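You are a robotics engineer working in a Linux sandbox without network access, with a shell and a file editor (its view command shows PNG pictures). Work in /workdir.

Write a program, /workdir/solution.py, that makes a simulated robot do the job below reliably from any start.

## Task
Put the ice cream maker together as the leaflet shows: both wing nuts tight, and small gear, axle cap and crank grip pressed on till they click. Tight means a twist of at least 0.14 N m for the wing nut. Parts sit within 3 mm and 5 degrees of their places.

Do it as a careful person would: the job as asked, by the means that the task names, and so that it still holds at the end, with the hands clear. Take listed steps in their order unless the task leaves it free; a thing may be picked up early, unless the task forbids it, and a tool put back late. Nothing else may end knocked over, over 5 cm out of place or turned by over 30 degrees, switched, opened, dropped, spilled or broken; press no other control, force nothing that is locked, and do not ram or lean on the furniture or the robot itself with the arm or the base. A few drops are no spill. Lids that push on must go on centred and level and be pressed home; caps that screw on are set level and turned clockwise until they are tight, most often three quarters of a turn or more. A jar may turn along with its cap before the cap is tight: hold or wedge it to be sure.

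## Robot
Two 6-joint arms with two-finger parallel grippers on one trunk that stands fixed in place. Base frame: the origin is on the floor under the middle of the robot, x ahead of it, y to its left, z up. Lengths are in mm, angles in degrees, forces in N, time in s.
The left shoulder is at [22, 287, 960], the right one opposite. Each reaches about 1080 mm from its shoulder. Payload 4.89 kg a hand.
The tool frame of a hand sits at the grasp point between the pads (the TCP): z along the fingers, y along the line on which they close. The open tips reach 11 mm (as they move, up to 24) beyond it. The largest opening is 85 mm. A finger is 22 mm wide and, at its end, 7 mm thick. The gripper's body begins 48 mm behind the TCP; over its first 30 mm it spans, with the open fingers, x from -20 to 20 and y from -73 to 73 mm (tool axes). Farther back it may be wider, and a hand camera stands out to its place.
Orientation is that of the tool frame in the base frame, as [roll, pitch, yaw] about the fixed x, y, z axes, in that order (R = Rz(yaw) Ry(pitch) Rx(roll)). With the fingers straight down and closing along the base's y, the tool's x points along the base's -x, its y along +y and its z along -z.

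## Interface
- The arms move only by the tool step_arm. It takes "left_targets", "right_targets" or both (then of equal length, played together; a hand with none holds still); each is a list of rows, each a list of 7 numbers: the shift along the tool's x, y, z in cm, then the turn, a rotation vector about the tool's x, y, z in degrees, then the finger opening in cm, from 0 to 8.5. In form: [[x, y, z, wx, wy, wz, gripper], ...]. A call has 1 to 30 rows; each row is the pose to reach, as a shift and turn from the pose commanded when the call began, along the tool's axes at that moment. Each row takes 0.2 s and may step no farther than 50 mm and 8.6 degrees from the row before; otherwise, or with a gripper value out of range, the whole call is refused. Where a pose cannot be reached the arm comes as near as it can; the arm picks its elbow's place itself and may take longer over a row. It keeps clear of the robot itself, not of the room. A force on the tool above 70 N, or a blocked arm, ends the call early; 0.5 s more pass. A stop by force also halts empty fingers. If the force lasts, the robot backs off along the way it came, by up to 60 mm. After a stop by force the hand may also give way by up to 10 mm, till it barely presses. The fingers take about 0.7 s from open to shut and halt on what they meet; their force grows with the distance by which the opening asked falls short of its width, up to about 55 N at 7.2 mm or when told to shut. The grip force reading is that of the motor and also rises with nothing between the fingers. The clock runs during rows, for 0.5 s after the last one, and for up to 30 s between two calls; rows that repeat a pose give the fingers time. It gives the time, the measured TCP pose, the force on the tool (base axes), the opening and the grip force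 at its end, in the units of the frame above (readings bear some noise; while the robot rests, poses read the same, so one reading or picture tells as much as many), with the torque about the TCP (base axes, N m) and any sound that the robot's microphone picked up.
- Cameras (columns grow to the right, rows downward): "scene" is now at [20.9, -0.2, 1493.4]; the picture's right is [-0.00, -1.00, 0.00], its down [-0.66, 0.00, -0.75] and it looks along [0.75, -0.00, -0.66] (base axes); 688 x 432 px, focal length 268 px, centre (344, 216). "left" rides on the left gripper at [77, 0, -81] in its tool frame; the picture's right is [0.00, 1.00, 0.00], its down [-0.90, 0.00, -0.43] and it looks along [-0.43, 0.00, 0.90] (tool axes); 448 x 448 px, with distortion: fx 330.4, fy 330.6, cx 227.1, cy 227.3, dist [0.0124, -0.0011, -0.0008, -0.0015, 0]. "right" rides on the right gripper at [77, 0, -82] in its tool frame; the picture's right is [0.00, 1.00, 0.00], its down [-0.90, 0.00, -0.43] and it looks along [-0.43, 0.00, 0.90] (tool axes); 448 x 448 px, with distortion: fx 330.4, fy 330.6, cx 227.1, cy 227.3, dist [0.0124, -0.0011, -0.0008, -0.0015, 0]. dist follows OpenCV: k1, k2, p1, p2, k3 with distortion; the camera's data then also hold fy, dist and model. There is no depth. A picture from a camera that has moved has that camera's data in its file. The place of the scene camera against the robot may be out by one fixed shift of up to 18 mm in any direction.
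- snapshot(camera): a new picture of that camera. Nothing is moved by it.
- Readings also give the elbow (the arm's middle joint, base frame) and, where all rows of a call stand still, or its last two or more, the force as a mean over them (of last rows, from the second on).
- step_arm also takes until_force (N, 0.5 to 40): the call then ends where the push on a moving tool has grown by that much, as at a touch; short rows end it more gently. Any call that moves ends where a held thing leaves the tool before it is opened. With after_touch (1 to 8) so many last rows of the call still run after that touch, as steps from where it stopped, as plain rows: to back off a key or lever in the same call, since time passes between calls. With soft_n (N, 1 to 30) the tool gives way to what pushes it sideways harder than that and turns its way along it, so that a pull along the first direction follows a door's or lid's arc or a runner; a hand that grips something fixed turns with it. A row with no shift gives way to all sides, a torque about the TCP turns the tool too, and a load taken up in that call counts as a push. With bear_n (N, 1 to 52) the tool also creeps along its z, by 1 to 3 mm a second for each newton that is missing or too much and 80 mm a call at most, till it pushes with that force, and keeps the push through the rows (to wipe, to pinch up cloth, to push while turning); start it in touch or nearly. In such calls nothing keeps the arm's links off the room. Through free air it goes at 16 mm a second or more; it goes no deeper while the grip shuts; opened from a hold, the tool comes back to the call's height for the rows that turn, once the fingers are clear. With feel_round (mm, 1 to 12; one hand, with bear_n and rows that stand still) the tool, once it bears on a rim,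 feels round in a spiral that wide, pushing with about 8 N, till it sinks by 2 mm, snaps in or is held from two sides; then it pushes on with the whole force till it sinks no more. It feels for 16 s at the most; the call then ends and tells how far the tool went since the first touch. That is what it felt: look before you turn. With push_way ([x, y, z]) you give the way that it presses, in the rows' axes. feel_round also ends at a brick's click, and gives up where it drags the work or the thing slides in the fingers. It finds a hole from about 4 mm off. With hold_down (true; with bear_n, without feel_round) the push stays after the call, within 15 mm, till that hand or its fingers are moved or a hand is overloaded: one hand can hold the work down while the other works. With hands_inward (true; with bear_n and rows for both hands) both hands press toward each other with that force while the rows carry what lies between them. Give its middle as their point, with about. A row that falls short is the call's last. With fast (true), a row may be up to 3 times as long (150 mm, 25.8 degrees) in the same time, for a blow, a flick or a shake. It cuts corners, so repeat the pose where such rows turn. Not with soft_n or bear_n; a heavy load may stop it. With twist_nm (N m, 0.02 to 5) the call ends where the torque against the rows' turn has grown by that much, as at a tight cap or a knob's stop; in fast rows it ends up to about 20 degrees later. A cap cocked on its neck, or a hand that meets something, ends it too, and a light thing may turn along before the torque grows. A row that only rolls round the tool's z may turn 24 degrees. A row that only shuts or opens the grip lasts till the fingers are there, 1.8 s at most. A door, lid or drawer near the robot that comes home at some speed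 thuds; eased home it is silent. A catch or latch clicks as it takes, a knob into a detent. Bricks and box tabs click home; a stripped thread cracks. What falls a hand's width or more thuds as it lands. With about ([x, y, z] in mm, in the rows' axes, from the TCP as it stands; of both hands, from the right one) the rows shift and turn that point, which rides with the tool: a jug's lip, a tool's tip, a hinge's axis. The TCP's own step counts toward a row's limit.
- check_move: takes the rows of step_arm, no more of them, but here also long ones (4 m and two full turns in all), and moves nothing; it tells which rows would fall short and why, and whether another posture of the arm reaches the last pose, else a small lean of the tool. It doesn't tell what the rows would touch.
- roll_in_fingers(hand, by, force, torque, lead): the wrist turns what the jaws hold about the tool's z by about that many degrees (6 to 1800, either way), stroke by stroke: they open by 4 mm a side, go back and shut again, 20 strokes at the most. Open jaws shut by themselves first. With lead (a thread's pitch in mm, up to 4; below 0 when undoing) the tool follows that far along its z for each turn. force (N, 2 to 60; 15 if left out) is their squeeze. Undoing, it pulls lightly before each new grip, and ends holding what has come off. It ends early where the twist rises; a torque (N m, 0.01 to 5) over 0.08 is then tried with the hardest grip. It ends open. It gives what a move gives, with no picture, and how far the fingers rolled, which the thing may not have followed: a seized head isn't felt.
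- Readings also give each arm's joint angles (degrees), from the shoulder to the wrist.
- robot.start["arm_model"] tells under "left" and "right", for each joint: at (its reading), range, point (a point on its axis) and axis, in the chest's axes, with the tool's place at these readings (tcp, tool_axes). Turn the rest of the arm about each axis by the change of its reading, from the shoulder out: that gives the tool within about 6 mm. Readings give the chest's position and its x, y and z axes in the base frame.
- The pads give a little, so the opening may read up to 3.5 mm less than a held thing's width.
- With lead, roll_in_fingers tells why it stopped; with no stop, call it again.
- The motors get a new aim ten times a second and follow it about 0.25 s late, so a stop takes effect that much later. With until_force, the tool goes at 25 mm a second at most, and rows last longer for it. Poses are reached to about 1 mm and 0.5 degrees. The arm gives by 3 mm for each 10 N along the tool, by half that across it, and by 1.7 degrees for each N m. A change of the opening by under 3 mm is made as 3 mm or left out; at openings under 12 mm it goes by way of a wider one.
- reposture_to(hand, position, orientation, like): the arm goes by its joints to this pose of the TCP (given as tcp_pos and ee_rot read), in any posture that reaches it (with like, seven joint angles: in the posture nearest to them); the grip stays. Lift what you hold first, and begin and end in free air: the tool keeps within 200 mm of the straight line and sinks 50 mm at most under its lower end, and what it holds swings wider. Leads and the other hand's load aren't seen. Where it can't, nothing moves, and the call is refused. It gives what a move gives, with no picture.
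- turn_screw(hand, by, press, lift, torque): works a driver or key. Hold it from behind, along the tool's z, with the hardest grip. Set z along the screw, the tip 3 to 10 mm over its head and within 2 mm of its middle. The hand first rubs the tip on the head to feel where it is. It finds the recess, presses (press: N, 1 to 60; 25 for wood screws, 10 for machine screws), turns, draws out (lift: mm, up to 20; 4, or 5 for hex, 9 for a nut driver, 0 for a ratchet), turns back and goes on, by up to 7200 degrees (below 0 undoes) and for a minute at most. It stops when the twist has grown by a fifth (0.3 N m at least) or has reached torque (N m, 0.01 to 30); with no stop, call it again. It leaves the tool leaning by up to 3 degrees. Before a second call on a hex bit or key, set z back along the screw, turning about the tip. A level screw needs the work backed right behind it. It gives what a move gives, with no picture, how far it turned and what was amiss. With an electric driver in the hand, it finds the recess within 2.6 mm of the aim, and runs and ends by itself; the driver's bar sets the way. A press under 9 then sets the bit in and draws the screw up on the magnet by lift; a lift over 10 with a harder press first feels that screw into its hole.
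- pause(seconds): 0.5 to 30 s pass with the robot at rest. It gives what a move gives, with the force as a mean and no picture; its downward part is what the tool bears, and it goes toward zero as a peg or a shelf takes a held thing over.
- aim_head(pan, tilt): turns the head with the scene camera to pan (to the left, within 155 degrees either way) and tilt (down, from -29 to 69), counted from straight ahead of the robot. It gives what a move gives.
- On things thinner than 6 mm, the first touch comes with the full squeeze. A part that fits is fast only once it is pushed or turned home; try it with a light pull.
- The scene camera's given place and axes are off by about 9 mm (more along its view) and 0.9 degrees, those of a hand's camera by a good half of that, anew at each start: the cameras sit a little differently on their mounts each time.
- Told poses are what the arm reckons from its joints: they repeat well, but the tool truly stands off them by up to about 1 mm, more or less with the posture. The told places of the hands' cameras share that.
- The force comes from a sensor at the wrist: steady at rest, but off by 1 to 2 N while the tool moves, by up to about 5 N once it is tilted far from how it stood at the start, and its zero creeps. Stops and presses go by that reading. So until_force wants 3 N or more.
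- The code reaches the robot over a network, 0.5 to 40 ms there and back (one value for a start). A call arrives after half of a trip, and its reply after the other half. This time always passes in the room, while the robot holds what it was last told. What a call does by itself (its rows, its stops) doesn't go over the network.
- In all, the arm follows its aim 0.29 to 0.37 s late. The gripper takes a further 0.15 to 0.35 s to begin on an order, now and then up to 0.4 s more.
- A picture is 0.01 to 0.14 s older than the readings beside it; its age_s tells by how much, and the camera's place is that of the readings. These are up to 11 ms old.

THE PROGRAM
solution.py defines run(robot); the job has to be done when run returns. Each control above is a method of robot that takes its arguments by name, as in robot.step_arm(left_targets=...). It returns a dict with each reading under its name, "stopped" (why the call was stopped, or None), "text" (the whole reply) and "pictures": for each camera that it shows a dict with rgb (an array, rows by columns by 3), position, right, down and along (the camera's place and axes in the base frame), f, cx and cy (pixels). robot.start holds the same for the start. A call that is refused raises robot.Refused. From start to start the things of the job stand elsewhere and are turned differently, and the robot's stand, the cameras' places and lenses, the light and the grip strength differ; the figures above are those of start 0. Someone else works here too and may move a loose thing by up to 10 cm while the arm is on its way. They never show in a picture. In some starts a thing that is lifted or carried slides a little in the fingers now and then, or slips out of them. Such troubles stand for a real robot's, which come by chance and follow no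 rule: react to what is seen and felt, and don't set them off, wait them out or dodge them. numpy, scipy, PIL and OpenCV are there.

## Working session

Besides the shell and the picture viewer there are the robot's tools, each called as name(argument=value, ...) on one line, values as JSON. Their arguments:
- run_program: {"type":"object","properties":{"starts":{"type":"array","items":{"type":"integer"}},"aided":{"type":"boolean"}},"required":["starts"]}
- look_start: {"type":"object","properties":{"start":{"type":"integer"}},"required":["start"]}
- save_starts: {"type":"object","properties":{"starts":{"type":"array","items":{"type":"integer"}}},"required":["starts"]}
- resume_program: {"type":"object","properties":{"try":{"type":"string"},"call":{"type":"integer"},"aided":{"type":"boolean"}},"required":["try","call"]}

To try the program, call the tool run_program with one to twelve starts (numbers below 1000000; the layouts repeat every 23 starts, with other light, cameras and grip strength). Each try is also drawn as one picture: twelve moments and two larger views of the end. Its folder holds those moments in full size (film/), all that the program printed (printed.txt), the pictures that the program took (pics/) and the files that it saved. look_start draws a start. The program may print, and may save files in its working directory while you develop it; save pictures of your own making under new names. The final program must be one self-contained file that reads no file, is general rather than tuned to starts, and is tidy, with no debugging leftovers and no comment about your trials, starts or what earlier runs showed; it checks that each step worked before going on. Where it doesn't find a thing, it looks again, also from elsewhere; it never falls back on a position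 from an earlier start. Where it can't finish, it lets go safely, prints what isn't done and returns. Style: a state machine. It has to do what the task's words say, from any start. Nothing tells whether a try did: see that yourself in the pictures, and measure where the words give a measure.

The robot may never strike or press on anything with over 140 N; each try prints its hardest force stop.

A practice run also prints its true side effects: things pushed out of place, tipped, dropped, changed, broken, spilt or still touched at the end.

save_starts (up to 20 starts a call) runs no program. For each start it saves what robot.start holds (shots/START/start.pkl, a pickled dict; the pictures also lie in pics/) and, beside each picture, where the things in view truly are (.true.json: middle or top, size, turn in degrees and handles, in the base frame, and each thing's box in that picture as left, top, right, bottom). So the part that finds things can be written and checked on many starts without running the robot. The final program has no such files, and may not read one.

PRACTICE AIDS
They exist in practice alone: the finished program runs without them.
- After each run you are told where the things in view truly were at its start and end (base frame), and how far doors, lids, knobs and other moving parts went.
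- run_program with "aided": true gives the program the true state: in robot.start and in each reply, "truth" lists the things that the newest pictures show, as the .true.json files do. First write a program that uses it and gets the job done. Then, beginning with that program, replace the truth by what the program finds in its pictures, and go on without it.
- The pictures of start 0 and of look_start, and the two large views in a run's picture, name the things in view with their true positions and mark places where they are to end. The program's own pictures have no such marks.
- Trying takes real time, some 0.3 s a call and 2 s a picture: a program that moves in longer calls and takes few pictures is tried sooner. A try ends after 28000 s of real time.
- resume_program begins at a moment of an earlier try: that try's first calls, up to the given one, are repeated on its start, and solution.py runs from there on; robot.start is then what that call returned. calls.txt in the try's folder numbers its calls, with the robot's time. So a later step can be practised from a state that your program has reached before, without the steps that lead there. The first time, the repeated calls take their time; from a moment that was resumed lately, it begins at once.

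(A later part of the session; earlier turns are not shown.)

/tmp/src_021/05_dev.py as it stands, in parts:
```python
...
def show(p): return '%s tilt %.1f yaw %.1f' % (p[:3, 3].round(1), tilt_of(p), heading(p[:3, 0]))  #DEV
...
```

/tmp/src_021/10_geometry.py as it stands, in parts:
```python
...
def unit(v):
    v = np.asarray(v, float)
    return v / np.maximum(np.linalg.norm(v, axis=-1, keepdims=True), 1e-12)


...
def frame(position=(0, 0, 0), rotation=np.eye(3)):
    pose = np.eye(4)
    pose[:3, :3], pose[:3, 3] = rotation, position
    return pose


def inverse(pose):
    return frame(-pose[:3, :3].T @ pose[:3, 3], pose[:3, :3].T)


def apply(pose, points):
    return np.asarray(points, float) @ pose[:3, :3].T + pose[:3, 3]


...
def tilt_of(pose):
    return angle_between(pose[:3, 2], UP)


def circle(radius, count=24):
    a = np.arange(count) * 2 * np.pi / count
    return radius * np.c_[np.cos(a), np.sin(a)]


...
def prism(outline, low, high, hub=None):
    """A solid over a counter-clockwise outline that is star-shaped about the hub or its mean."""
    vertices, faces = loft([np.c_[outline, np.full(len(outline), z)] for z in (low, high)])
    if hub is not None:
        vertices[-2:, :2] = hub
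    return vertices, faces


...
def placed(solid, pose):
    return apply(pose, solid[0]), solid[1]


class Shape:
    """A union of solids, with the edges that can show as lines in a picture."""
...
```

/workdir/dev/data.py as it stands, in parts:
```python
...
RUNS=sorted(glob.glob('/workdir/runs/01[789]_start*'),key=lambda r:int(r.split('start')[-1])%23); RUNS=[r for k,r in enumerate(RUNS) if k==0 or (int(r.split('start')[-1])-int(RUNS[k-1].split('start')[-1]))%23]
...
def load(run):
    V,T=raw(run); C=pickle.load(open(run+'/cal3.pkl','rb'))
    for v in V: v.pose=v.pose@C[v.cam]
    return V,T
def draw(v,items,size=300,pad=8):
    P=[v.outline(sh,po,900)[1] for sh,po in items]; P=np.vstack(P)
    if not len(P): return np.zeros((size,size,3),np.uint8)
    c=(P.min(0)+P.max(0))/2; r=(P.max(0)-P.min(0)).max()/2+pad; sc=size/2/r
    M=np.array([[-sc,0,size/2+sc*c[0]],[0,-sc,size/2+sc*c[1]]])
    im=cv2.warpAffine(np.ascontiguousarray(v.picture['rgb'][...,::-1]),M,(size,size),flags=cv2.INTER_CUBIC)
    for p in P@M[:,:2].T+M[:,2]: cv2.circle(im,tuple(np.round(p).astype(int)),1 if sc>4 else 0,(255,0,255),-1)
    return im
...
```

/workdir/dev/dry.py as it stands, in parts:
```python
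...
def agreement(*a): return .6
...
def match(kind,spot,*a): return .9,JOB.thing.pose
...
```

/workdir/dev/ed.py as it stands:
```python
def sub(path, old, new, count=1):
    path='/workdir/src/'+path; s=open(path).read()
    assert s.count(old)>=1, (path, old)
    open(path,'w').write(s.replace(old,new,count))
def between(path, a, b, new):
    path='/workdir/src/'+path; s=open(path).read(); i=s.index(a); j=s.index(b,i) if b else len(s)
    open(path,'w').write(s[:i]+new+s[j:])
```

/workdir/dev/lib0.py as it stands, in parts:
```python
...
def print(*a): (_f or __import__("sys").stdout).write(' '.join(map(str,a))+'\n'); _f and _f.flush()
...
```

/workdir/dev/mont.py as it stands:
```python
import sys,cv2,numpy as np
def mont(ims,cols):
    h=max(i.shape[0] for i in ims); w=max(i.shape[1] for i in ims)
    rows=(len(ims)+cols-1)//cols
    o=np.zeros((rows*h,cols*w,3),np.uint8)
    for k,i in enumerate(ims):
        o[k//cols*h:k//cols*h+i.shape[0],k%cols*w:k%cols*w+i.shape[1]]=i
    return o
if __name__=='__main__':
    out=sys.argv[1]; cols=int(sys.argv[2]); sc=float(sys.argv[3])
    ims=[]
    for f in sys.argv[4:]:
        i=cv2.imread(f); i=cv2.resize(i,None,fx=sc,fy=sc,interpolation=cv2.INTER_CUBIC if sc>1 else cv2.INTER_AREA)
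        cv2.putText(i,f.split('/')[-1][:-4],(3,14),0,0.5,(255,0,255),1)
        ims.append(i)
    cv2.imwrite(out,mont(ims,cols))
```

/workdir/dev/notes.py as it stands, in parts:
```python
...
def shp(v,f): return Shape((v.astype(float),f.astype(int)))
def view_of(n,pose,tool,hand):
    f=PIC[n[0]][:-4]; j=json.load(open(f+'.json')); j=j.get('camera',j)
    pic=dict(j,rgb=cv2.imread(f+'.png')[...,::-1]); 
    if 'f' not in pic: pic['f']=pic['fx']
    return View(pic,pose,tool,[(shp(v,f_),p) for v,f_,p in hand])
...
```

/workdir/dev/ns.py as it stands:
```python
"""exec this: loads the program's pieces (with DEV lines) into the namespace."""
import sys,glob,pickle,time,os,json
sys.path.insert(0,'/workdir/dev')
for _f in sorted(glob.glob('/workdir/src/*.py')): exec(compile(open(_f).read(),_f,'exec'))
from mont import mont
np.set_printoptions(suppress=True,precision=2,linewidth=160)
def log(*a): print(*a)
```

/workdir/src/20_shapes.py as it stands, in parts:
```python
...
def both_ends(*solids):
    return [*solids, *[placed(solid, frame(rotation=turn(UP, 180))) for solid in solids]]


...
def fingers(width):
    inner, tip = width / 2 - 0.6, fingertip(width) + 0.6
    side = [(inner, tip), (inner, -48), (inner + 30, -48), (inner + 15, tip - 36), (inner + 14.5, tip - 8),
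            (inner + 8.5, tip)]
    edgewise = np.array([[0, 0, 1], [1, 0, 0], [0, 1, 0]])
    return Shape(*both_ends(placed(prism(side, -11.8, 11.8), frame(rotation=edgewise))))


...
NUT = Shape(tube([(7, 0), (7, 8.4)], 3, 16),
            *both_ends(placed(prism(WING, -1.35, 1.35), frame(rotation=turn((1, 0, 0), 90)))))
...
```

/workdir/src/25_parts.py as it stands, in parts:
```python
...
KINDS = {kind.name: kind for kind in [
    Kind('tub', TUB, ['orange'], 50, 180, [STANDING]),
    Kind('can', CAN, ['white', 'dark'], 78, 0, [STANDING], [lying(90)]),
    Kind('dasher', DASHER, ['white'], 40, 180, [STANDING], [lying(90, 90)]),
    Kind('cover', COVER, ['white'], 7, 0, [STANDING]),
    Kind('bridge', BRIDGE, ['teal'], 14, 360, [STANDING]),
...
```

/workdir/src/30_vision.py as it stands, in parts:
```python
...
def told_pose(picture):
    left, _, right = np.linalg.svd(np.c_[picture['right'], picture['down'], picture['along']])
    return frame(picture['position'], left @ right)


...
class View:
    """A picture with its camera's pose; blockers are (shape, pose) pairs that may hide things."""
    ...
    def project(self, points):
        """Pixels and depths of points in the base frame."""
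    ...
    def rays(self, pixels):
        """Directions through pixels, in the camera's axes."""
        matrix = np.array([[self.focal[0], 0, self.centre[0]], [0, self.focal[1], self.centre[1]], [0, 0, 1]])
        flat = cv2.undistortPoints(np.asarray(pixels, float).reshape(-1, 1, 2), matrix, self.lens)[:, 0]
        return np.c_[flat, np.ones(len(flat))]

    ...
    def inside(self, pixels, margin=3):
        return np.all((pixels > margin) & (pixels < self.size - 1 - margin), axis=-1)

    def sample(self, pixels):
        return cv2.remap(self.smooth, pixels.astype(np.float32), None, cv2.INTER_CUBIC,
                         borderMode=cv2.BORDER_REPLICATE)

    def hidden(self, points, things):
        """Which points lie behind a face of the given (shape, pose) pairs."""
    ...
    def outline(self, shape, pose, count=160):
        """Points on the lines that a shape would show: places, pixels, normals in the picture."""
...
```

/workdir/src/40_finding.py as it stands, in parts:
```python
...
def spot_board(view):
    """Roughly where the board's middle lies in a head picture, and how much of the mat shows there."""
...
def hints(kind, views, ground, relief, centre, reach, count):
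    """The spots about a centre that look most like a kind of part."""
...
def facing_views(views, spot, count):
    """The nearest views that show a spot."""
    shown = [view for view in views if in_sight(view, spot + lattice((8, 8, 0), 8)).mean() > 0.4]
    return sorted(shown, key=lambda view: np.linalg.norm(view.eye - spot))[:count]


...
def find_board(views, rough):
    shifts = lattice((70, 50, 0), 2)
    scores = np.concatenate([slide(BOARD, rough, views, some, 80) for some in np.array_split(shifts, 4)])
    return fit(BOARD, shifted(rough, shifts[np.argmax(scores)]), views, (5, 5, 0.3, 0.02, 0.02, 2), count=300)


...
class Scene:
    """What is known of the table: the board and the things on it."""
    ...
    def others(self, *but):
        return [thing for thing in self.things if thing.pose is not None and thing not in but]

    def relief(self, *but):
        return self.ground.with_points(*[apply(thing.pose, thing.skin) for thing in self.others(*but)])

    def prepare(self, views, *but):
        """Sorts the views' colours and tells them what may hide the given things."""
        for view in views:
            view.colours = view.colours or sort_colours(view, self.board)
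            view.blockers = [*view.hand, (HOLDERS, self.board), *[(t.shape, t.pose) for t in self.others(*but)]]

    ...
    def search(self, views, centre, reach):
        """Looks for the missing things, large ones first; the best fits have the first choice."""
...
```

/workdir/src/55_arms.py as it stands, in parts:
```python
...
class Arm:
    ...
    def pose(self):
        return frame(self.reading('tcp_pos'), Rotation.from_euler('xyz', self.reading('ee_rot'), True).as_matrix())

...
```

```bash
cd /workdir && cat dev/dry.py dev/mock.py dev/data.py
```

```text
"""dry.py layout...: runs the state machine with blind stubs for vision and a trivial contact model."""
exec(open('/workdir/dev/ns.py').read()); exec(open('/workdir/dev/data.py').read())
from mock import Mock
def log(*a): LOG.append(' '.join(str(x) for x in a))
def note(*a): pass
def truth(t): pass
def track(shape,pose,*a,**k): return .7,pose
def fit(shape,pose,*a,**k): return pose
def agreement(*a): return .6
def sort_colours(*a): return {1:1}
def settle_on(kind,pose,*a): return .8,pose
def match(kind,spot,*a): return .9,JOB.thing.pose
class M(Mock):
    def step_arm(s,**kw):
        h='left' if 'left_targets' in kw else 'right'; rows=kw[h+'_targets']; s.st['text']=''; s.st['stopped']=None
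        for k in ('left','right'): s.st[k+'_ft_torque']=[0,0,0]
        if 'twist_nm' in kw:
            s.k=s.__dict__.get('k',0)+1
            if s.k%13==0: kw[h+'_targets']=rows[:4]; s.st['stopped']='twist'
        if len(rows)==2 and abs(rows[-1][5]-3.5)<1e-6: s.st[h+'_ft_torque']=[0,0,.3]
        if sys._getframe(3).f_code.co_name=='bear': s.st['text']='heard: snap'
        r=Mock.step_arm(s,**kw)
        if rows[-1][6]==0 and JOB.thing.step is None: r[h+'_width']=s.st[h+'_width']=JOB.hop.width
        return r
for i in map(int,sys.argv[1:]):
    LOG.clear(); m=M(i); JOB=Assembly(m); board,poses=pickle.load(open(RUNS[i]+'/scene.pkl','rb'))
    def find_table():
        JOB.scene=JOB.crew.scene=Scene(board)
        for t,p in zip(JOB.scene.things,poses): t.pose=p
        JOB.scene.tub.pose=frame(poses[0][:3,3],turn(UP,wrap(heading(poses[0][:3,0]),180)))
        return JOB.choose
    JOB.find_table=find_table; t0=time.time()
    try: JOB.run()
    finally: open('/tmp/dry%d.txt'%i,'w').write('\n'.join(LOG))
    print(i,'time',m.st['time'],'calls',m.n,'cpu',round(time.time()-t0),'hops',JOB.hops,[l for l in LOG if l.startswith('!!')],flush=True)
"""Kinematics-only stand-in for dry runs."""
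import sys,pickle,copy,runpy,os,numpy as np
sys.path.insert(0,'/workdir/dev')
from scipy.spatial.transform import Rotation as Rot
from lib0 import ik,rpy
from truth import truth
class Mock:
    class Refused(Exception): pass
    def __init__(s,n):
        s.start=pickle.load(open(f'/workdir/shots/{n}/start.pkl','rb')); s.start['truth']=truth(n); s.st=dict(s.start); s.n=0
    def reply(s): s.n+=1; r=dict(s.st); r['pictures']={}; return r
    def step_arm(s,left_targets=None,right_targets=None,**kw):
        for h,rows in (('left',left_targets),('right',right_targets)):
            if rows is None: continue
            assert 1<=len(rows)<=30
            p0=np.array(s.st[h+'_tcp_pos']); R0=rpy(s.st[h+'_ee_rot']); pp,RR=p0,R0
            for r in rows:
                p=p0+R0@np.array(r[:3])*10; R=R0@Rot.from_rotvec(r[3:6],degrees=True).as_matrix()
                w=Rot.from_matrix(RR.T@R).as_rotvec(degrees=True)
                assert kw.get("fast") or np.linalg.norm(p-pp)<=50.01 and (np.linalg.norm(w)<=8.6 or (np.hypot(*w[:2])<1e-3 and abs(w[2])<=24)) and 0<=r[6]<=8.5,(r,w)
                q=ik(h,p,R)
                if q is None or abs(q[5])>175: print('MOCK unreachable',h,p.round(),q)
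                pp,RR=p,R
            s.st[h+'_tcp_pos']=list(p.round(1).tolist()); s.st[h+'_ee_rot']=Rot.from_matrix(R).as_euler('xyz',degrees=True).round(1).tolist(); s.st[h+'_width']=r[6]*10
            s.st['time']=round(s.st['time']+.2*len(rows)+.5,1)
        return s.reply()
    def snapshot(s,camera): s.n+=1; return {'stopped':None,'text':'','pictures':{camera:s.start['pictures'][camera]},'truth':s.start['truth']}
    def __getattr__(s,k): return lambda **kw: s.reply()
if __name__=='__main__':
    m=Mock(int(sys.argv[1])); os.makedirs('/tmp/mock',exist_ok=True); os.chdir('/tmp/mock')
    runpy.run_path('/workdir/solution.py')['run'](m); print('calls',m.n,'time',m.st['time'])
"""exec after ns.py: access to the collected survey runs."""
RUNS=sorted(glob.glob('/workdir/runs/01[789]_start*'),key=lambda r:int(r.split('start')[-1])%23); RUNS=[r for k,r in enumerate(RUNS) if k==0 or (int(r.split('start')[-1])-int(RUNS[k-1].split('start')[-1]))%23]
def raw(run):
    S=pickle.load(open(run+'/shots.pkl','rb')); V=[]
    for s in S:
        v=View(s,told_pose(s),s['tool'],[(fingers(s['width']),s['tool'])]); v.cam=s['cam']; v.tag=s['tag']; v.tool=s['tool']; V.append(v)
    T={}
    for s in S:
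        for t in s['truth'] or []:
            k=t['name'].split()[-1]
            if k=='nut': k=([k for k in T if 'nut' in k and np.linalg.norm(np.subtract(T[k]['centre'],t['centre']))<25]+['nut%d'%sum('nut' in k for k in T)])[0]
            T[k]=t
    return V,T
def load(run):
    V,T=raw(run); C=pickle.load(open(run+'/cal3.pkl','rb'))
    for v in V: v.pose=v.pose@C[v.cam]
    return V,T
def draw(v,items,size=300,pad=8):
    P=[v.outline(sh,po,900)[1] for sh,po in items]; P=np.vstack(P)
    if not len(P): return np.zeros((size,size,3),np.uint8)
    c=(P.min(0)+P.max(0))/2; r=(P.max(0)-P.min(0)).max()/2+pad; sc=size/2/r
    M=np.array([[-sc,0,size/2+sc*c[0]],[0,-sc,size/2+sc*c[1]]])
    im=cv2.warpAffine(np.ascontiguousarray(v.picture['rgb'][...,::-1]),M,(size,size),flags=cv2.INTER_CUBIC)
    for p in P@M[:,:2].T+M[:,2]: cv2.circle(im,tuple(np.round(p).astype(int)),1 if sc>4 else 0,(255,0,255),-1)
    return im
def ortho(V,c,half,z,res=0.25):
    g=np.arange(-half,half,res); X,Y=np.meshgrid(c[0]-g,c[1]-g,indexing='ij'); P=np.stack([X,Y,X*0+z],-1); A=[]
    for v in V:
        px,_=v.project(P); a=v.sample(px); a[~v.inside(px)]=np.nan
        if np.isfinite(a).mean()>.5: A.append(a)
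    im=np.nan_to_num(np.nanmedian(A,0)).clip(0,255).astype(np.uint8)[...,::-1].copy()
    for k in range(-half//10*10,half,10):
        i=int((half-k)/res)
        if 0<=i<len(im): im[i,::4]=(255,0,255) if k else (255,0,0); im[::4,i]=(255,0,255) if k else (255,0,0)
    return im
```

```bash
cd /workdir && for s in 115 117 118 120 122 123 124 126 129 130 133 136; do echo "$s: $(awk '/== look/{exit} /^found/{printf "%s %s, ", $2, $3}' runs/025_start$s/log.txt)"; done; head -30 runs/025_start133/printed.txt | cut -c1-400; ls runs/025_start133 runs/025_start133/pics | head -50
```

```text
115: cover 1.03, bridge 0.94, wheel 0.87, dasher 0.8, can 0.77, tub 0.75, cap 1.03, spacer 0.95, grip 0.93, bush 0.9, gear 0.87, nut 0.84, nut 0.79, 
117: cover 1.02, bridge 0.91, wheel 0.9, dasher 0.74, tub 0.74, can 0.66, cap 1.02, gear 0.92, bush 0.86, nut 0.84, grip 0.8, nut 0.76, spacer 0.67, 
118: cover 1.01, bridge 0.88, wheel 0.88, tub 0.76, can 0.71, dasher 0.69, cap 0.99, grip 0.9, spacer 0.87, gear 0.83, nut 0.75, bush 0.66, 
120: cover 1.02, wheel 0.94, bridge 0.93, tub 0.8, can 0.79, dasher 0.78, cap 1.08, grip 1.06, nut 0.94, gear 0.94, spacer 0.86, bush 0.86, nut 0.74, 
122: cover 1.03, bridge 0.91, wheel 0.9, tub 0.78, dasher 0.74, can 0.65, cap 1.05, grip 0.98, spacer 0.95, gear 0.89, bush 0.78, nut 0.75, nut 0.75, 
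123: cover 0.92, bridge 0.89, wheel 0.82, tub 0.71, can 0.65, dasher 0.63, cap 1.0, grip 0.96, gear 0.88, spacer 0.83, nut 0.79, bush 0.73, nut 0.73, 
124: cover 1.03, bridge 0.9, wheel 0.9, dasher 0.75, can 0.75, tub 0.74, cap 0.97, bush 0.9, nut 0.9, gear 0.87, grip 0.82, nut 0.82, spacer 0.75, 
126: cover 1.02, wheel 0.88, bridge 0.86, tub 0.79, dasher 0.75, can 0.72, spacer 1.0, nut 0.95, cap 0.95, bush 0.95, grip 0.94, nut 0.88, gear 0.83, 
129: cover 1.05, bridge 0.91, dasher 0.85, wheel 0.84, tub 0.8, can 0.74, bush 0.99, spacer 0.99, cap 0.9, nut 0.85, nut 0.84, gear 0.76, grip 0.68, 
130: cover 1.03, wheel 0.86, bridge 0.81, dasher 0.76, tub 0.76, can 0.67, grip 1.06, cap 1.0, spacer 0.96, gear 0.89, bush 0.86, nut 0.85, nut 0.84, 
133: cover 1.08, wheel 0.87, bridge 0.85, dasher 0.82, tub 0.8, can 0.78, cap 1.0, spacer 0.93, nut 0.9, bush 0.89, grip 0.87, gear 0.86, 
136: cover 1.06, wheel 0.93, bridge 0.9, dasher 0.81, tub 0.79, can 0.78, cap 1.07, grip 0.99, gear 0.9, nut 0.89, bush 0.87, nut 0.86, spacer 0.73, 
Not done: can cover, gear bridge, left wing nut, right wing nut, flanged bush, wheel spacer, small gear, crank wheel, axle cap, crank grip
setbacks 6 cpu 65 ["Trouble('no grasp suits the part')", "Trouble('no grasp suits the part')", "Trouble('no grasp suits the part')", "Trouble('no grasp suits the part')", "Trouble('no grasp suits the part')", "Trouble('no grasp suits the part')"]
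runs/025_start133:
calls.txt
film
film.png
log.txt
notes.pkl
pics
printed.txt
solution.py

runs/025_start133/pics:
000_left.json
000_left.png
000_right.json
000_right.png
000_scene.json
000_scene.png
003_left.json
003_left.png
006_left.json
006_left.png
008_left.json
008_left.png
010_left.json
010_left.png
013_left.json
013_left.png
015_left.json
015_left.png
018_left.json
018_left.png
022_right.json
022_right.png
024_right.json
024_right.png
026_right.json
026_right.png
029_right.json
029_right.png
031_right.json
031_right.png
034_right.json
034_right.png
036_right.json
036_right.png
040_left.json
040_left.png
043_left.json
043_left.png
045_left.json
```

```bash
cd /workdir && cat > dev/resurvey.py <<'EOF'
"""resurvey.py RUN: rebuilds the first survey's views and scene from a run's pictures (exec or run)."""
exec(open('/workdir/dev/ns.py').read())
import re
def picture(f):
    j=json.load(open(f[:-4]+'.json')); j=j.get('camera',j); p=dict(j,rgb=np.ascontiguousarray(cv2.imread(f)[...,::-1]))
    if 'f' not in p: p['f']=p['fx']
    return p
def survey_of(run):
    run=sorted(glob.glob('/workdir/runs/%s*'%run))[-1]
    files=sorted([f for f in glob.glob(run+'/pics/*.png') if '/000_' not in f],key=lambda f:int(os.path.basename(f).split('_')[0]))[:14]
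    cal=[np.array(re.findall(r'-?\d+\.?\d*',l)[:6],float) for l in open(run+'/log.txt') if l.startswith('calibrate')]
    mount=frame((77,0,-81.5),np.c_[(0,1,0),unit((-.9,0,-.43)),unit((-.43,0,.9))]); V=[]
    for f in files:
        p=picture(f); c=cal['right' in f]; tool=told_pose(p)@inverse(mount)
        V.append(View(p,told_pose(p)@frame(c[:3],Rotation.from_rotvec(c[3:],degrees=True).as_matrix()),tool,[(fingers(85),tool)]))
    p=picture(run+'/pics/000_scene.png'); board=find_board(V,frame(spot_board(View(p,told_pose(p)))[0]))
    return V,Scene(board)
if __name__=='__main__' and len(sys.argv)>1:
    V,scene=survey_of(sys.argv[1]); t0=time.time(); scene.search(V,scene.board[:3,3],(230,480)); print(scene.board[:3,3],time.time()-t0)
EOF
cat > /tmp/a.py <<'EOF'
import sys; A=sys.argv[1:]; sys.argv=sys.argv[:1]
exec(open('/workdir/dev/resurvey.py').read()); exec(open('/workdir/dev/data.py').read())
def log(*a): pass
ims=[]
for run in A:
    V,scene=survey_of(run); board,poses=pickle.load(open(RUNS[int(run.split('start')[1])%23]+'/scene.pkl','rb'))
    scene.search(V,scene.board[:3,3],(230,480))
    for t,p in zip(scene.things,poses):
        if t.kind.name=='nut': print(run,'true',p[:3,3],tilt_of(p),'found',t.pose is not None and t.pose[:3,3])
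    scene.prepare(V)
    print('hints',np.array(hints(KINDS['nut'],V,scene.ground,scene.relief(),scene.board[:3,3],(230,480),8)))
    for t,p in zip(scene.things,poses):
        if t.kind.name=='nut' and min(np.linalg.norm(o.pose[:3,3]-p[:3,3]) for o in scene.others())>20:
            spot=apply(p,NUT.middle); F=facing_views(V,spot,4); print(len(F)); s,q=match(t.kind,spot,F,scene.ground); print('match',s,show(q))
            ims+=[draw(v,[(NUT,p)],280,40) for v in F]
ims+=[0*ims[0]]*(-len(ims)%4); cv2.imwrite('/tmp/n.png',np.vstack([np.hstack(ims[i:i+4]) for i in range(0,len(ims),4)]))
EOF
python3 /tmp/a.py 025_start133 025_start118
```

```text
025_start133 true [685.89 246.12 765.66] 90.13335307331383 found [685.73 246.27 766.02]
025_start133 true [642.63 284.77 758.98] 1.7137140503546417 found False
hints [[ 592.64 -366.22  756.99]
 [ 594.64  171.78  756.99]
 [ 560.64 -246.22  756.99]
 [ 596.64 -232.22  756.99]
 [ 598.64 -288.22  756.99]
 [ 646.64  285.78  765.97]
 [ 596.64 -138.22  756.99]
 [ 578.64 -380.22  756.99]]
2
match 0.674530349879444 [642.4 284.1 761.4] tilt 3.0 yaw 179.7
025_start118 true [742.59 104.01 765.64] 89.87413311311737 found [741.63 104.02 766.02]
025_start118 true [679.67 163.09 750.46] 3.104030253309145 found False
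hints [[646.08 203.5  756.82]
 [642.08  31.5  756.82]
 [650.08 427.5  756.82]
 [646.08 383.5  756.82]
 [644.08  51.5  756.82]
 [646.08 345.5  756.82]
 [646.08 183.5  756.82]
 [680.08 167.5  756.82]]
2
match 0.5547651084794094 [679.5 162.  752.1] tilt 2.5 yaw 118.2
```

View /tmp/n.png

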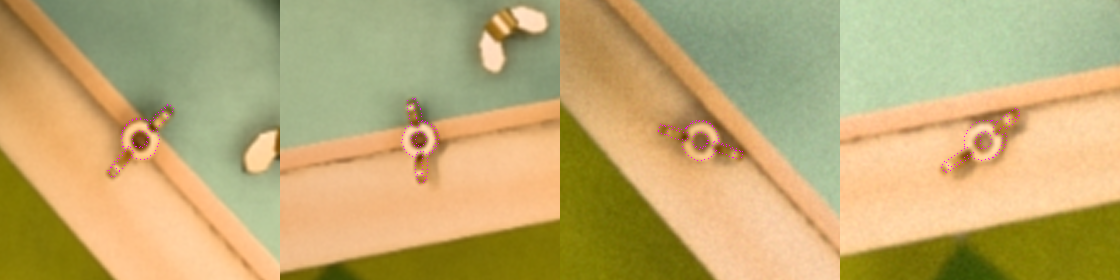

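```bash
cd /workdir && cat > /tmp/a.py <<'EOF'
exec(open('/workdir/dev/ns.py').read()); exec(open('/workdir/dev/data.py').read())
ims=[]
for i in (0,3,7,12,18,21):
    V,T=load(RUNS[i]); board,poses=pickle.load(open(RUNS[i]+'/scene.pkl','rb'))
    X,Y=np.meshgrid(np.arange(320,-300,-2.),np.arange(660,-660,-2.),indexing='ij'); P=np.stack([X+board[0,3],Y+board[1,3],X*0+750],-1); A=[]
    for v in V:
        px,_=v.project(P); a=v.sample(px); a[~v.inside(px)]=np.nan; A.append(a)
    import warnings; warnings.simplefilter('ignore')
    im=np.nan_to_num(np.nanmedian(A,0)).clip(0,255).astype(np.uint8)[...,::-1].copy(); im[(320+190)//2,::6]=(255,0,255); im[(320-215)//2,::6]=(255,0,255); im[::6,(660-480)//2]=(255,0,255); im[::6,(660+480)//2]=(255,0,255); ims.append(im)
cv2.imwrite('/tmp/n.png',np.vstack([np.hstack(ims[i:i+2]) for i in (0,2,4)]))
EOF
python3 /tmp/a.py; for s in 115 117 120 122 124 126 129 136; do echo "$s: $(awk '/^== /{st=$2" "$3" "$4} /heard: (snap|pop)/{match($0,/F\[[^]]*\]/); f=substr($0,RSTART,RLENGTH); match($0,/heard: [a-z]*/); printf "%s %s %s | ", st, substr($0,RSTART+7,RLENGTH-7), f}' runs/025_start$s/log.txt)"; done
```

```text
115: press small gear snap F[-3.5, -0.3, 27.0] | press axle cap snap F[-2.6, -3.3, 21.8] | 
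117: press small gear snap F[-0.8, -2.1, 17.4] | press axle cap snap F[-4.5, 0.0, 23.4] | 
120: press small gear snap F[-1.6, -1.5, 18.3] | press axle cap snap F[-3.3, -2.9, 14.1] | insert crank grip snap F[-0.4, 0.0, 0.9] | 
122: press small gear snap F[-0.7, -2.2, 24.4] | press axle cap snap F[-5.0, -2.3, 20.4] | press crank grip pop F[1.5, 0.9, 15.5] | press crank grip snap F[1.6, 0.0, 18.1] | 
124: press small gear snap F[-3.0, -2.0, 26.0] | press axle cap snap F[-4.8, -3.8, 19.9] | press crank grip snap F[1.4, -1.0, 9.3] | 
126: press small gear snap F[-5.2, -5.6, 36.1] | press axle cap snap F[-5.9, 1.8, 24.9] | 
129: press small gear snap F[-1.7, -4.5, 35.5] | press axle cap snap F[-2.3, 1.5, 19.3] | press crank grip snap F[-1.9, 1.4, 13.5] | 
136: press small gear snap F[-2.0, -1.7, 18.0] | press axle cap snap F[-6.0, -0.8, 29.5] | 
```

View /tmp/n.png

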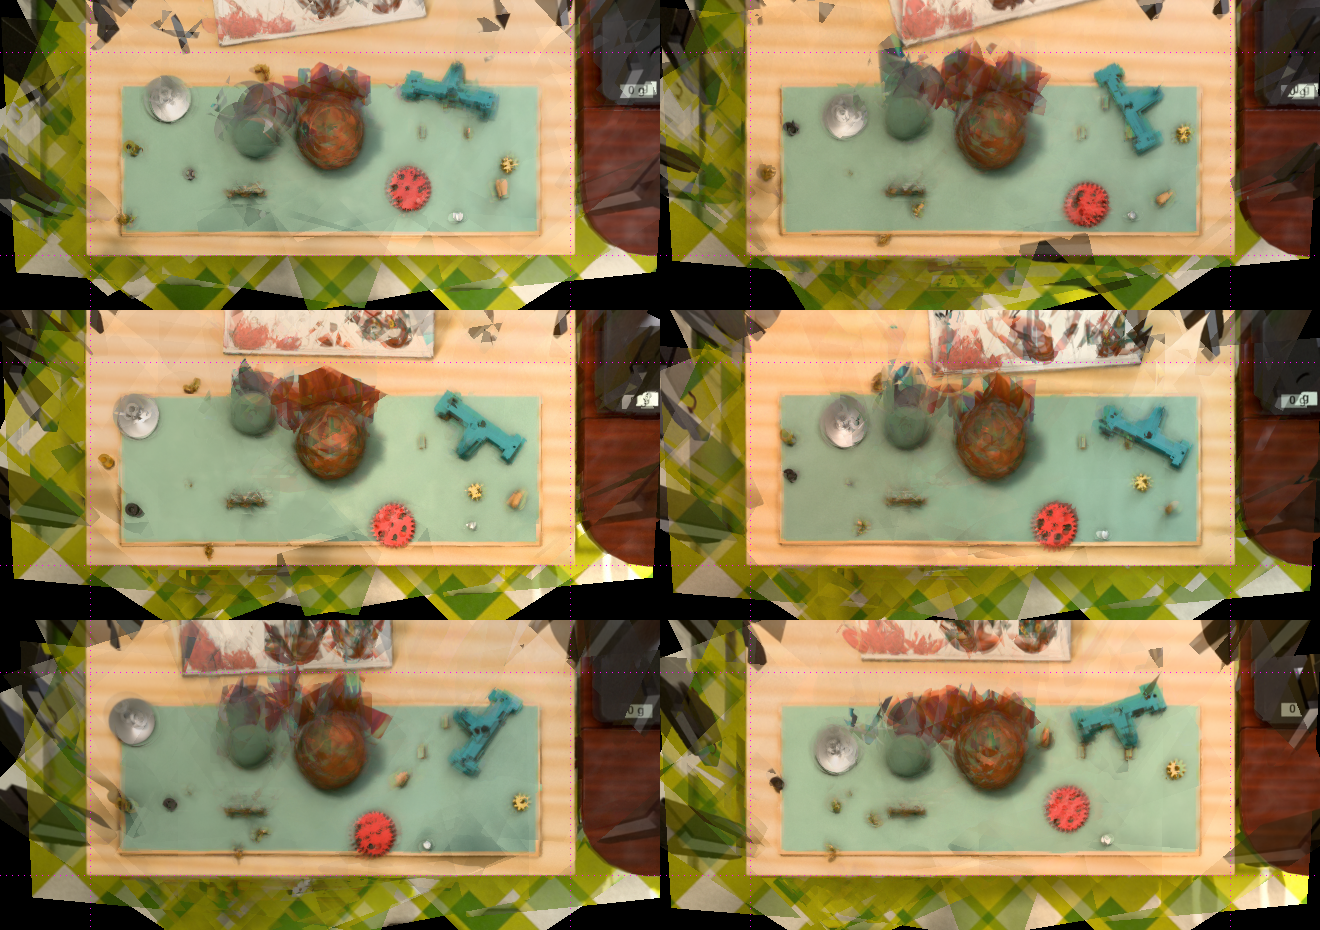

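```bash
cd /workdir && cat > /tmp/a.py <<'EOF'
import sys; sys.argv=['x','025_start124']
exec(open('/workdir/dev/notes.py').read())
ims=[]; want=[0,8,14,23,34,85]
for w in want:
    vw=min([vw for _,tag,views,items in N for vw in views],key=lambda vw:abs(vw[0][2]-w)); v=view_of(*vw); v.blockers=[]
    im=np.ascontiguousarray(v.picture['rgb'][...,::-1]).copy()
    g=np.stack(np.meshgrid(np.arange(0,448,4.),np.arange(200,448,4.)),-1).reshape(-1,2); P=v.eye+unit(v.rays(g)@v.pose[:3,:3].T)*400
    for p in g[v.hidden(P,[(fingers(vw[0][2]),v.tool)])]: cv2.circle(im,tuple(p.astype(int)),0,(255,0,255),-1)
    im=cv2.resize(im[200:],None,fx=1.4,fy=1.4); cv2.putText(im,'%.0f'%vw[0][2],(4,20),0,.7,(0,255,255),2); ims.append(im)
cv2.imwrite('/tmp/n.png',np.vstack([np.hstack(ims[i:i+2]) for i in (0,2,4)]))
EOF
python3 /tmp/a.py
```

```text
(no output)
```

View /tmp/n.png

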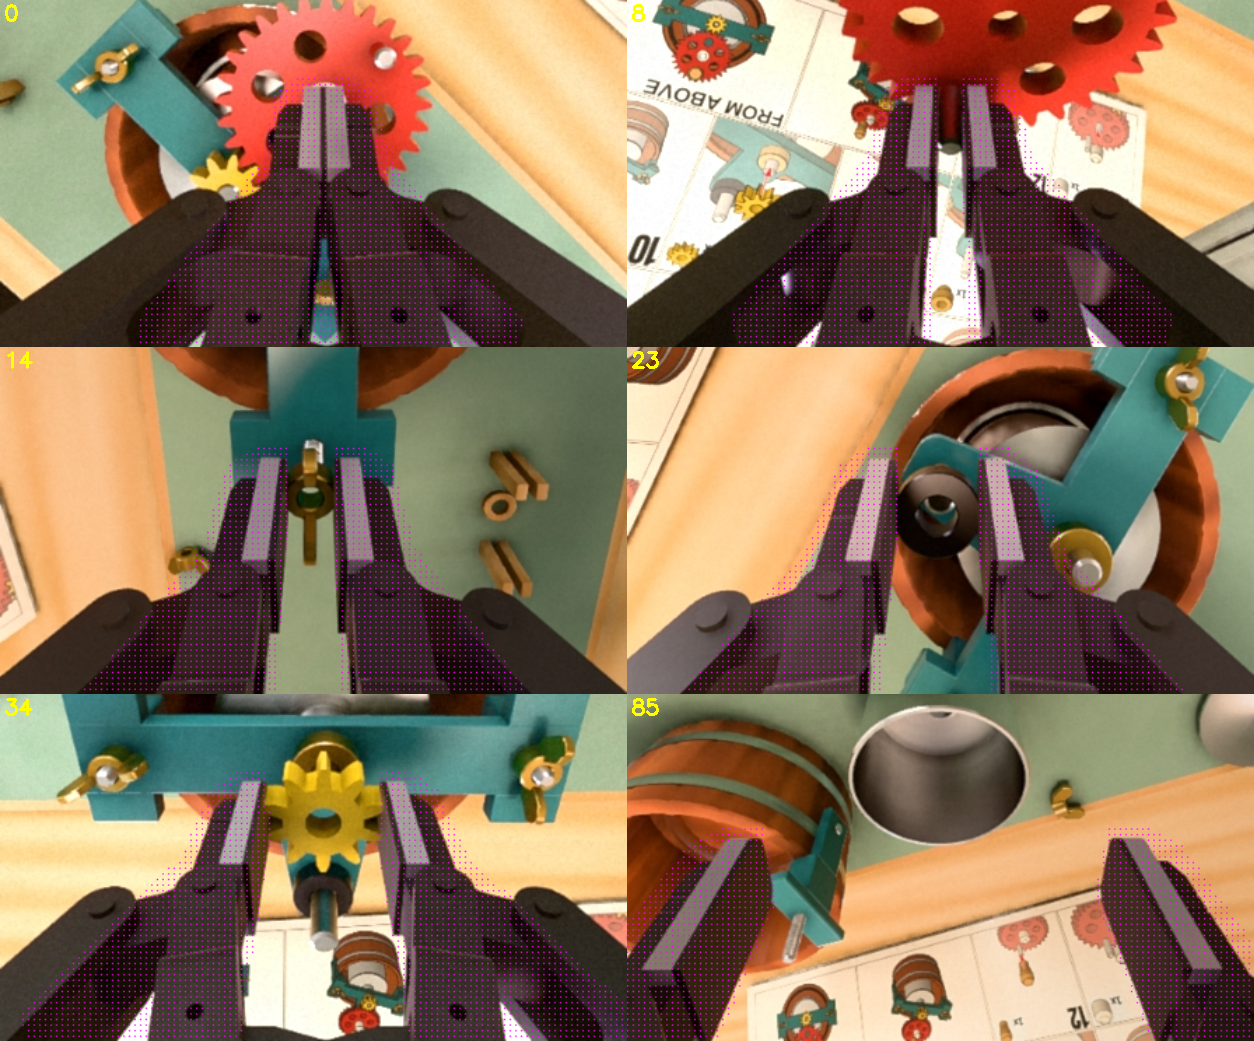

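```bash
cd /workdir && python3 - <<'EOF'
exec(open('dev/ed.py').read())
sub('20_shapes.py','''    side = [(inner, tip), (inner, -48), (inner + 30, -48), (inner + 15, tip - 36), (inner + 14.5, tip - 8),
            (inner + 8.5, tip)]
    edgewise = np.array([[0, 0, 1], [1, 0, 0], [0, 1, 0]])
    return Shape(*both_ends(placed(prism(side, -11.8, 11.8), frame(rotation=edgewise))))''','''    side = [(inner, tip), (inner, -48), (max(inner + 36, 57), -48), (inner + 26, tip - 36), (inner + 15, tip - 35),
            (inner + 14.5, tip - 8), (inner + 8.5, tip)]
    edgewise = np.array([[0, 0, 1], [1, 0, 0], [0, 1, 0]])
    return Shape(*both_ends(placed(prism(side, -11.8, 11.8, (inner + 7, -20)), frame(rotation=edgewise))))''')
EOF
python3 /tmp/a.py; cat > /tmp/b.py <<'EOF'
import sys
for r in ('123','130','126'):
    sys.argv=['x','025_start'+r]
    exec(open('/workdir/dev/notes.py').read())
    out=[]
    for k,(_,tag,views,items) in enumerate(N):
        if tag=='machine' and len(views)==1:
            v=view_of(*views[0]); sh=shp(*items[0][:2]); p=items[0][2]; a0=agreement(sh,p,[v])
            v.hand[0]=(fingers(views[0][0][2]),v.tool); v.blockers=list(v.hand)
            out.append('%d:%d/%.2f>%.2f'%(k,len(v.outline(sh,p,400)[0]),a0,agreement(sh,p,[v])))
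    print(r,' '.join(out))
EOF
python3 /tmp/b.py
```

```text
123 3:162/0.44>0.44 5:153/0.25>0.27 6:153/0.25>0.27 10:160/0.41>0.41 12:154/0.28>0.29 18:238/0.44>0.44 21:241/0.40>0.40 28:175/0.41>0.41 35:92/0.31>0.33 43:135/0.29>0.29 46:146/0.33>0.33 48:150/0.33>0.33 59:99/0.34>0.36 61:166/0.42>0.40 68:168/0.40>0.40 75:104/0.35>0.37 82:155/0.42>0.42 84:158/0.43>0.43 96:5/0.12>0.16 97:5/0.12>0.16 101:27/0.24>0.28 102:27/0.24>0.28 106:6/0.17>0.22 107:6/0.17>0.22
130 3:174/0.40>0.40 5:140/0.26>0.27 6:140/0.26>0.27 10:165/0.39>0.39 12:137/0.27>0.27 13:137/0.27>0.27 17:169/0.39>0.39 19:137/0.25>0.26 20:137/0.25>0.26 24:168/0.39>0.39 26:136/0.33>0.34 32:280/0.48>0.48 35:275/0.45>0.44 42:263/0.37>0.37 51:114/0.35>0.37 61:153/0.36>0.37 64:132/0.31>0.31 66:195/0.36>0.36 101:150/0.47>0.48 103:161/0.35>0.35 110:201/0.44>0.44 117:160/0.45>0.46 124:172/0.38>0.39 126:164/0.39>0.39 133:17/0.22>0.32 134:17/0.22>0.32
126 3:165/0.50>0.50 5:156/0.41>0.41 11:246/0.47>0.47 14:251/0.46>0.46 21:177/0.47>0.47 28:89/0.33>0.34 36:147/0.40>0.40 38:156/0.43>0.43 47:134/0.39>0.38 49:166/0.42>0.42 79:74/0.48>0.51 86:133/0.45>0.46 93:156/0.43>0.43 95:158/0.41>0.41 104:35/0.36>0.36 111:75/0.23>0.21 113:93/0.27>0.27 117:63/0.34>0.34 124:17/0.02>0.02 125:17/0.02>0.02 129:70/0.27>0.31 131:84/0.33>0.35 135:31/0.11>0.11 136:31/0.11>0.11
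```

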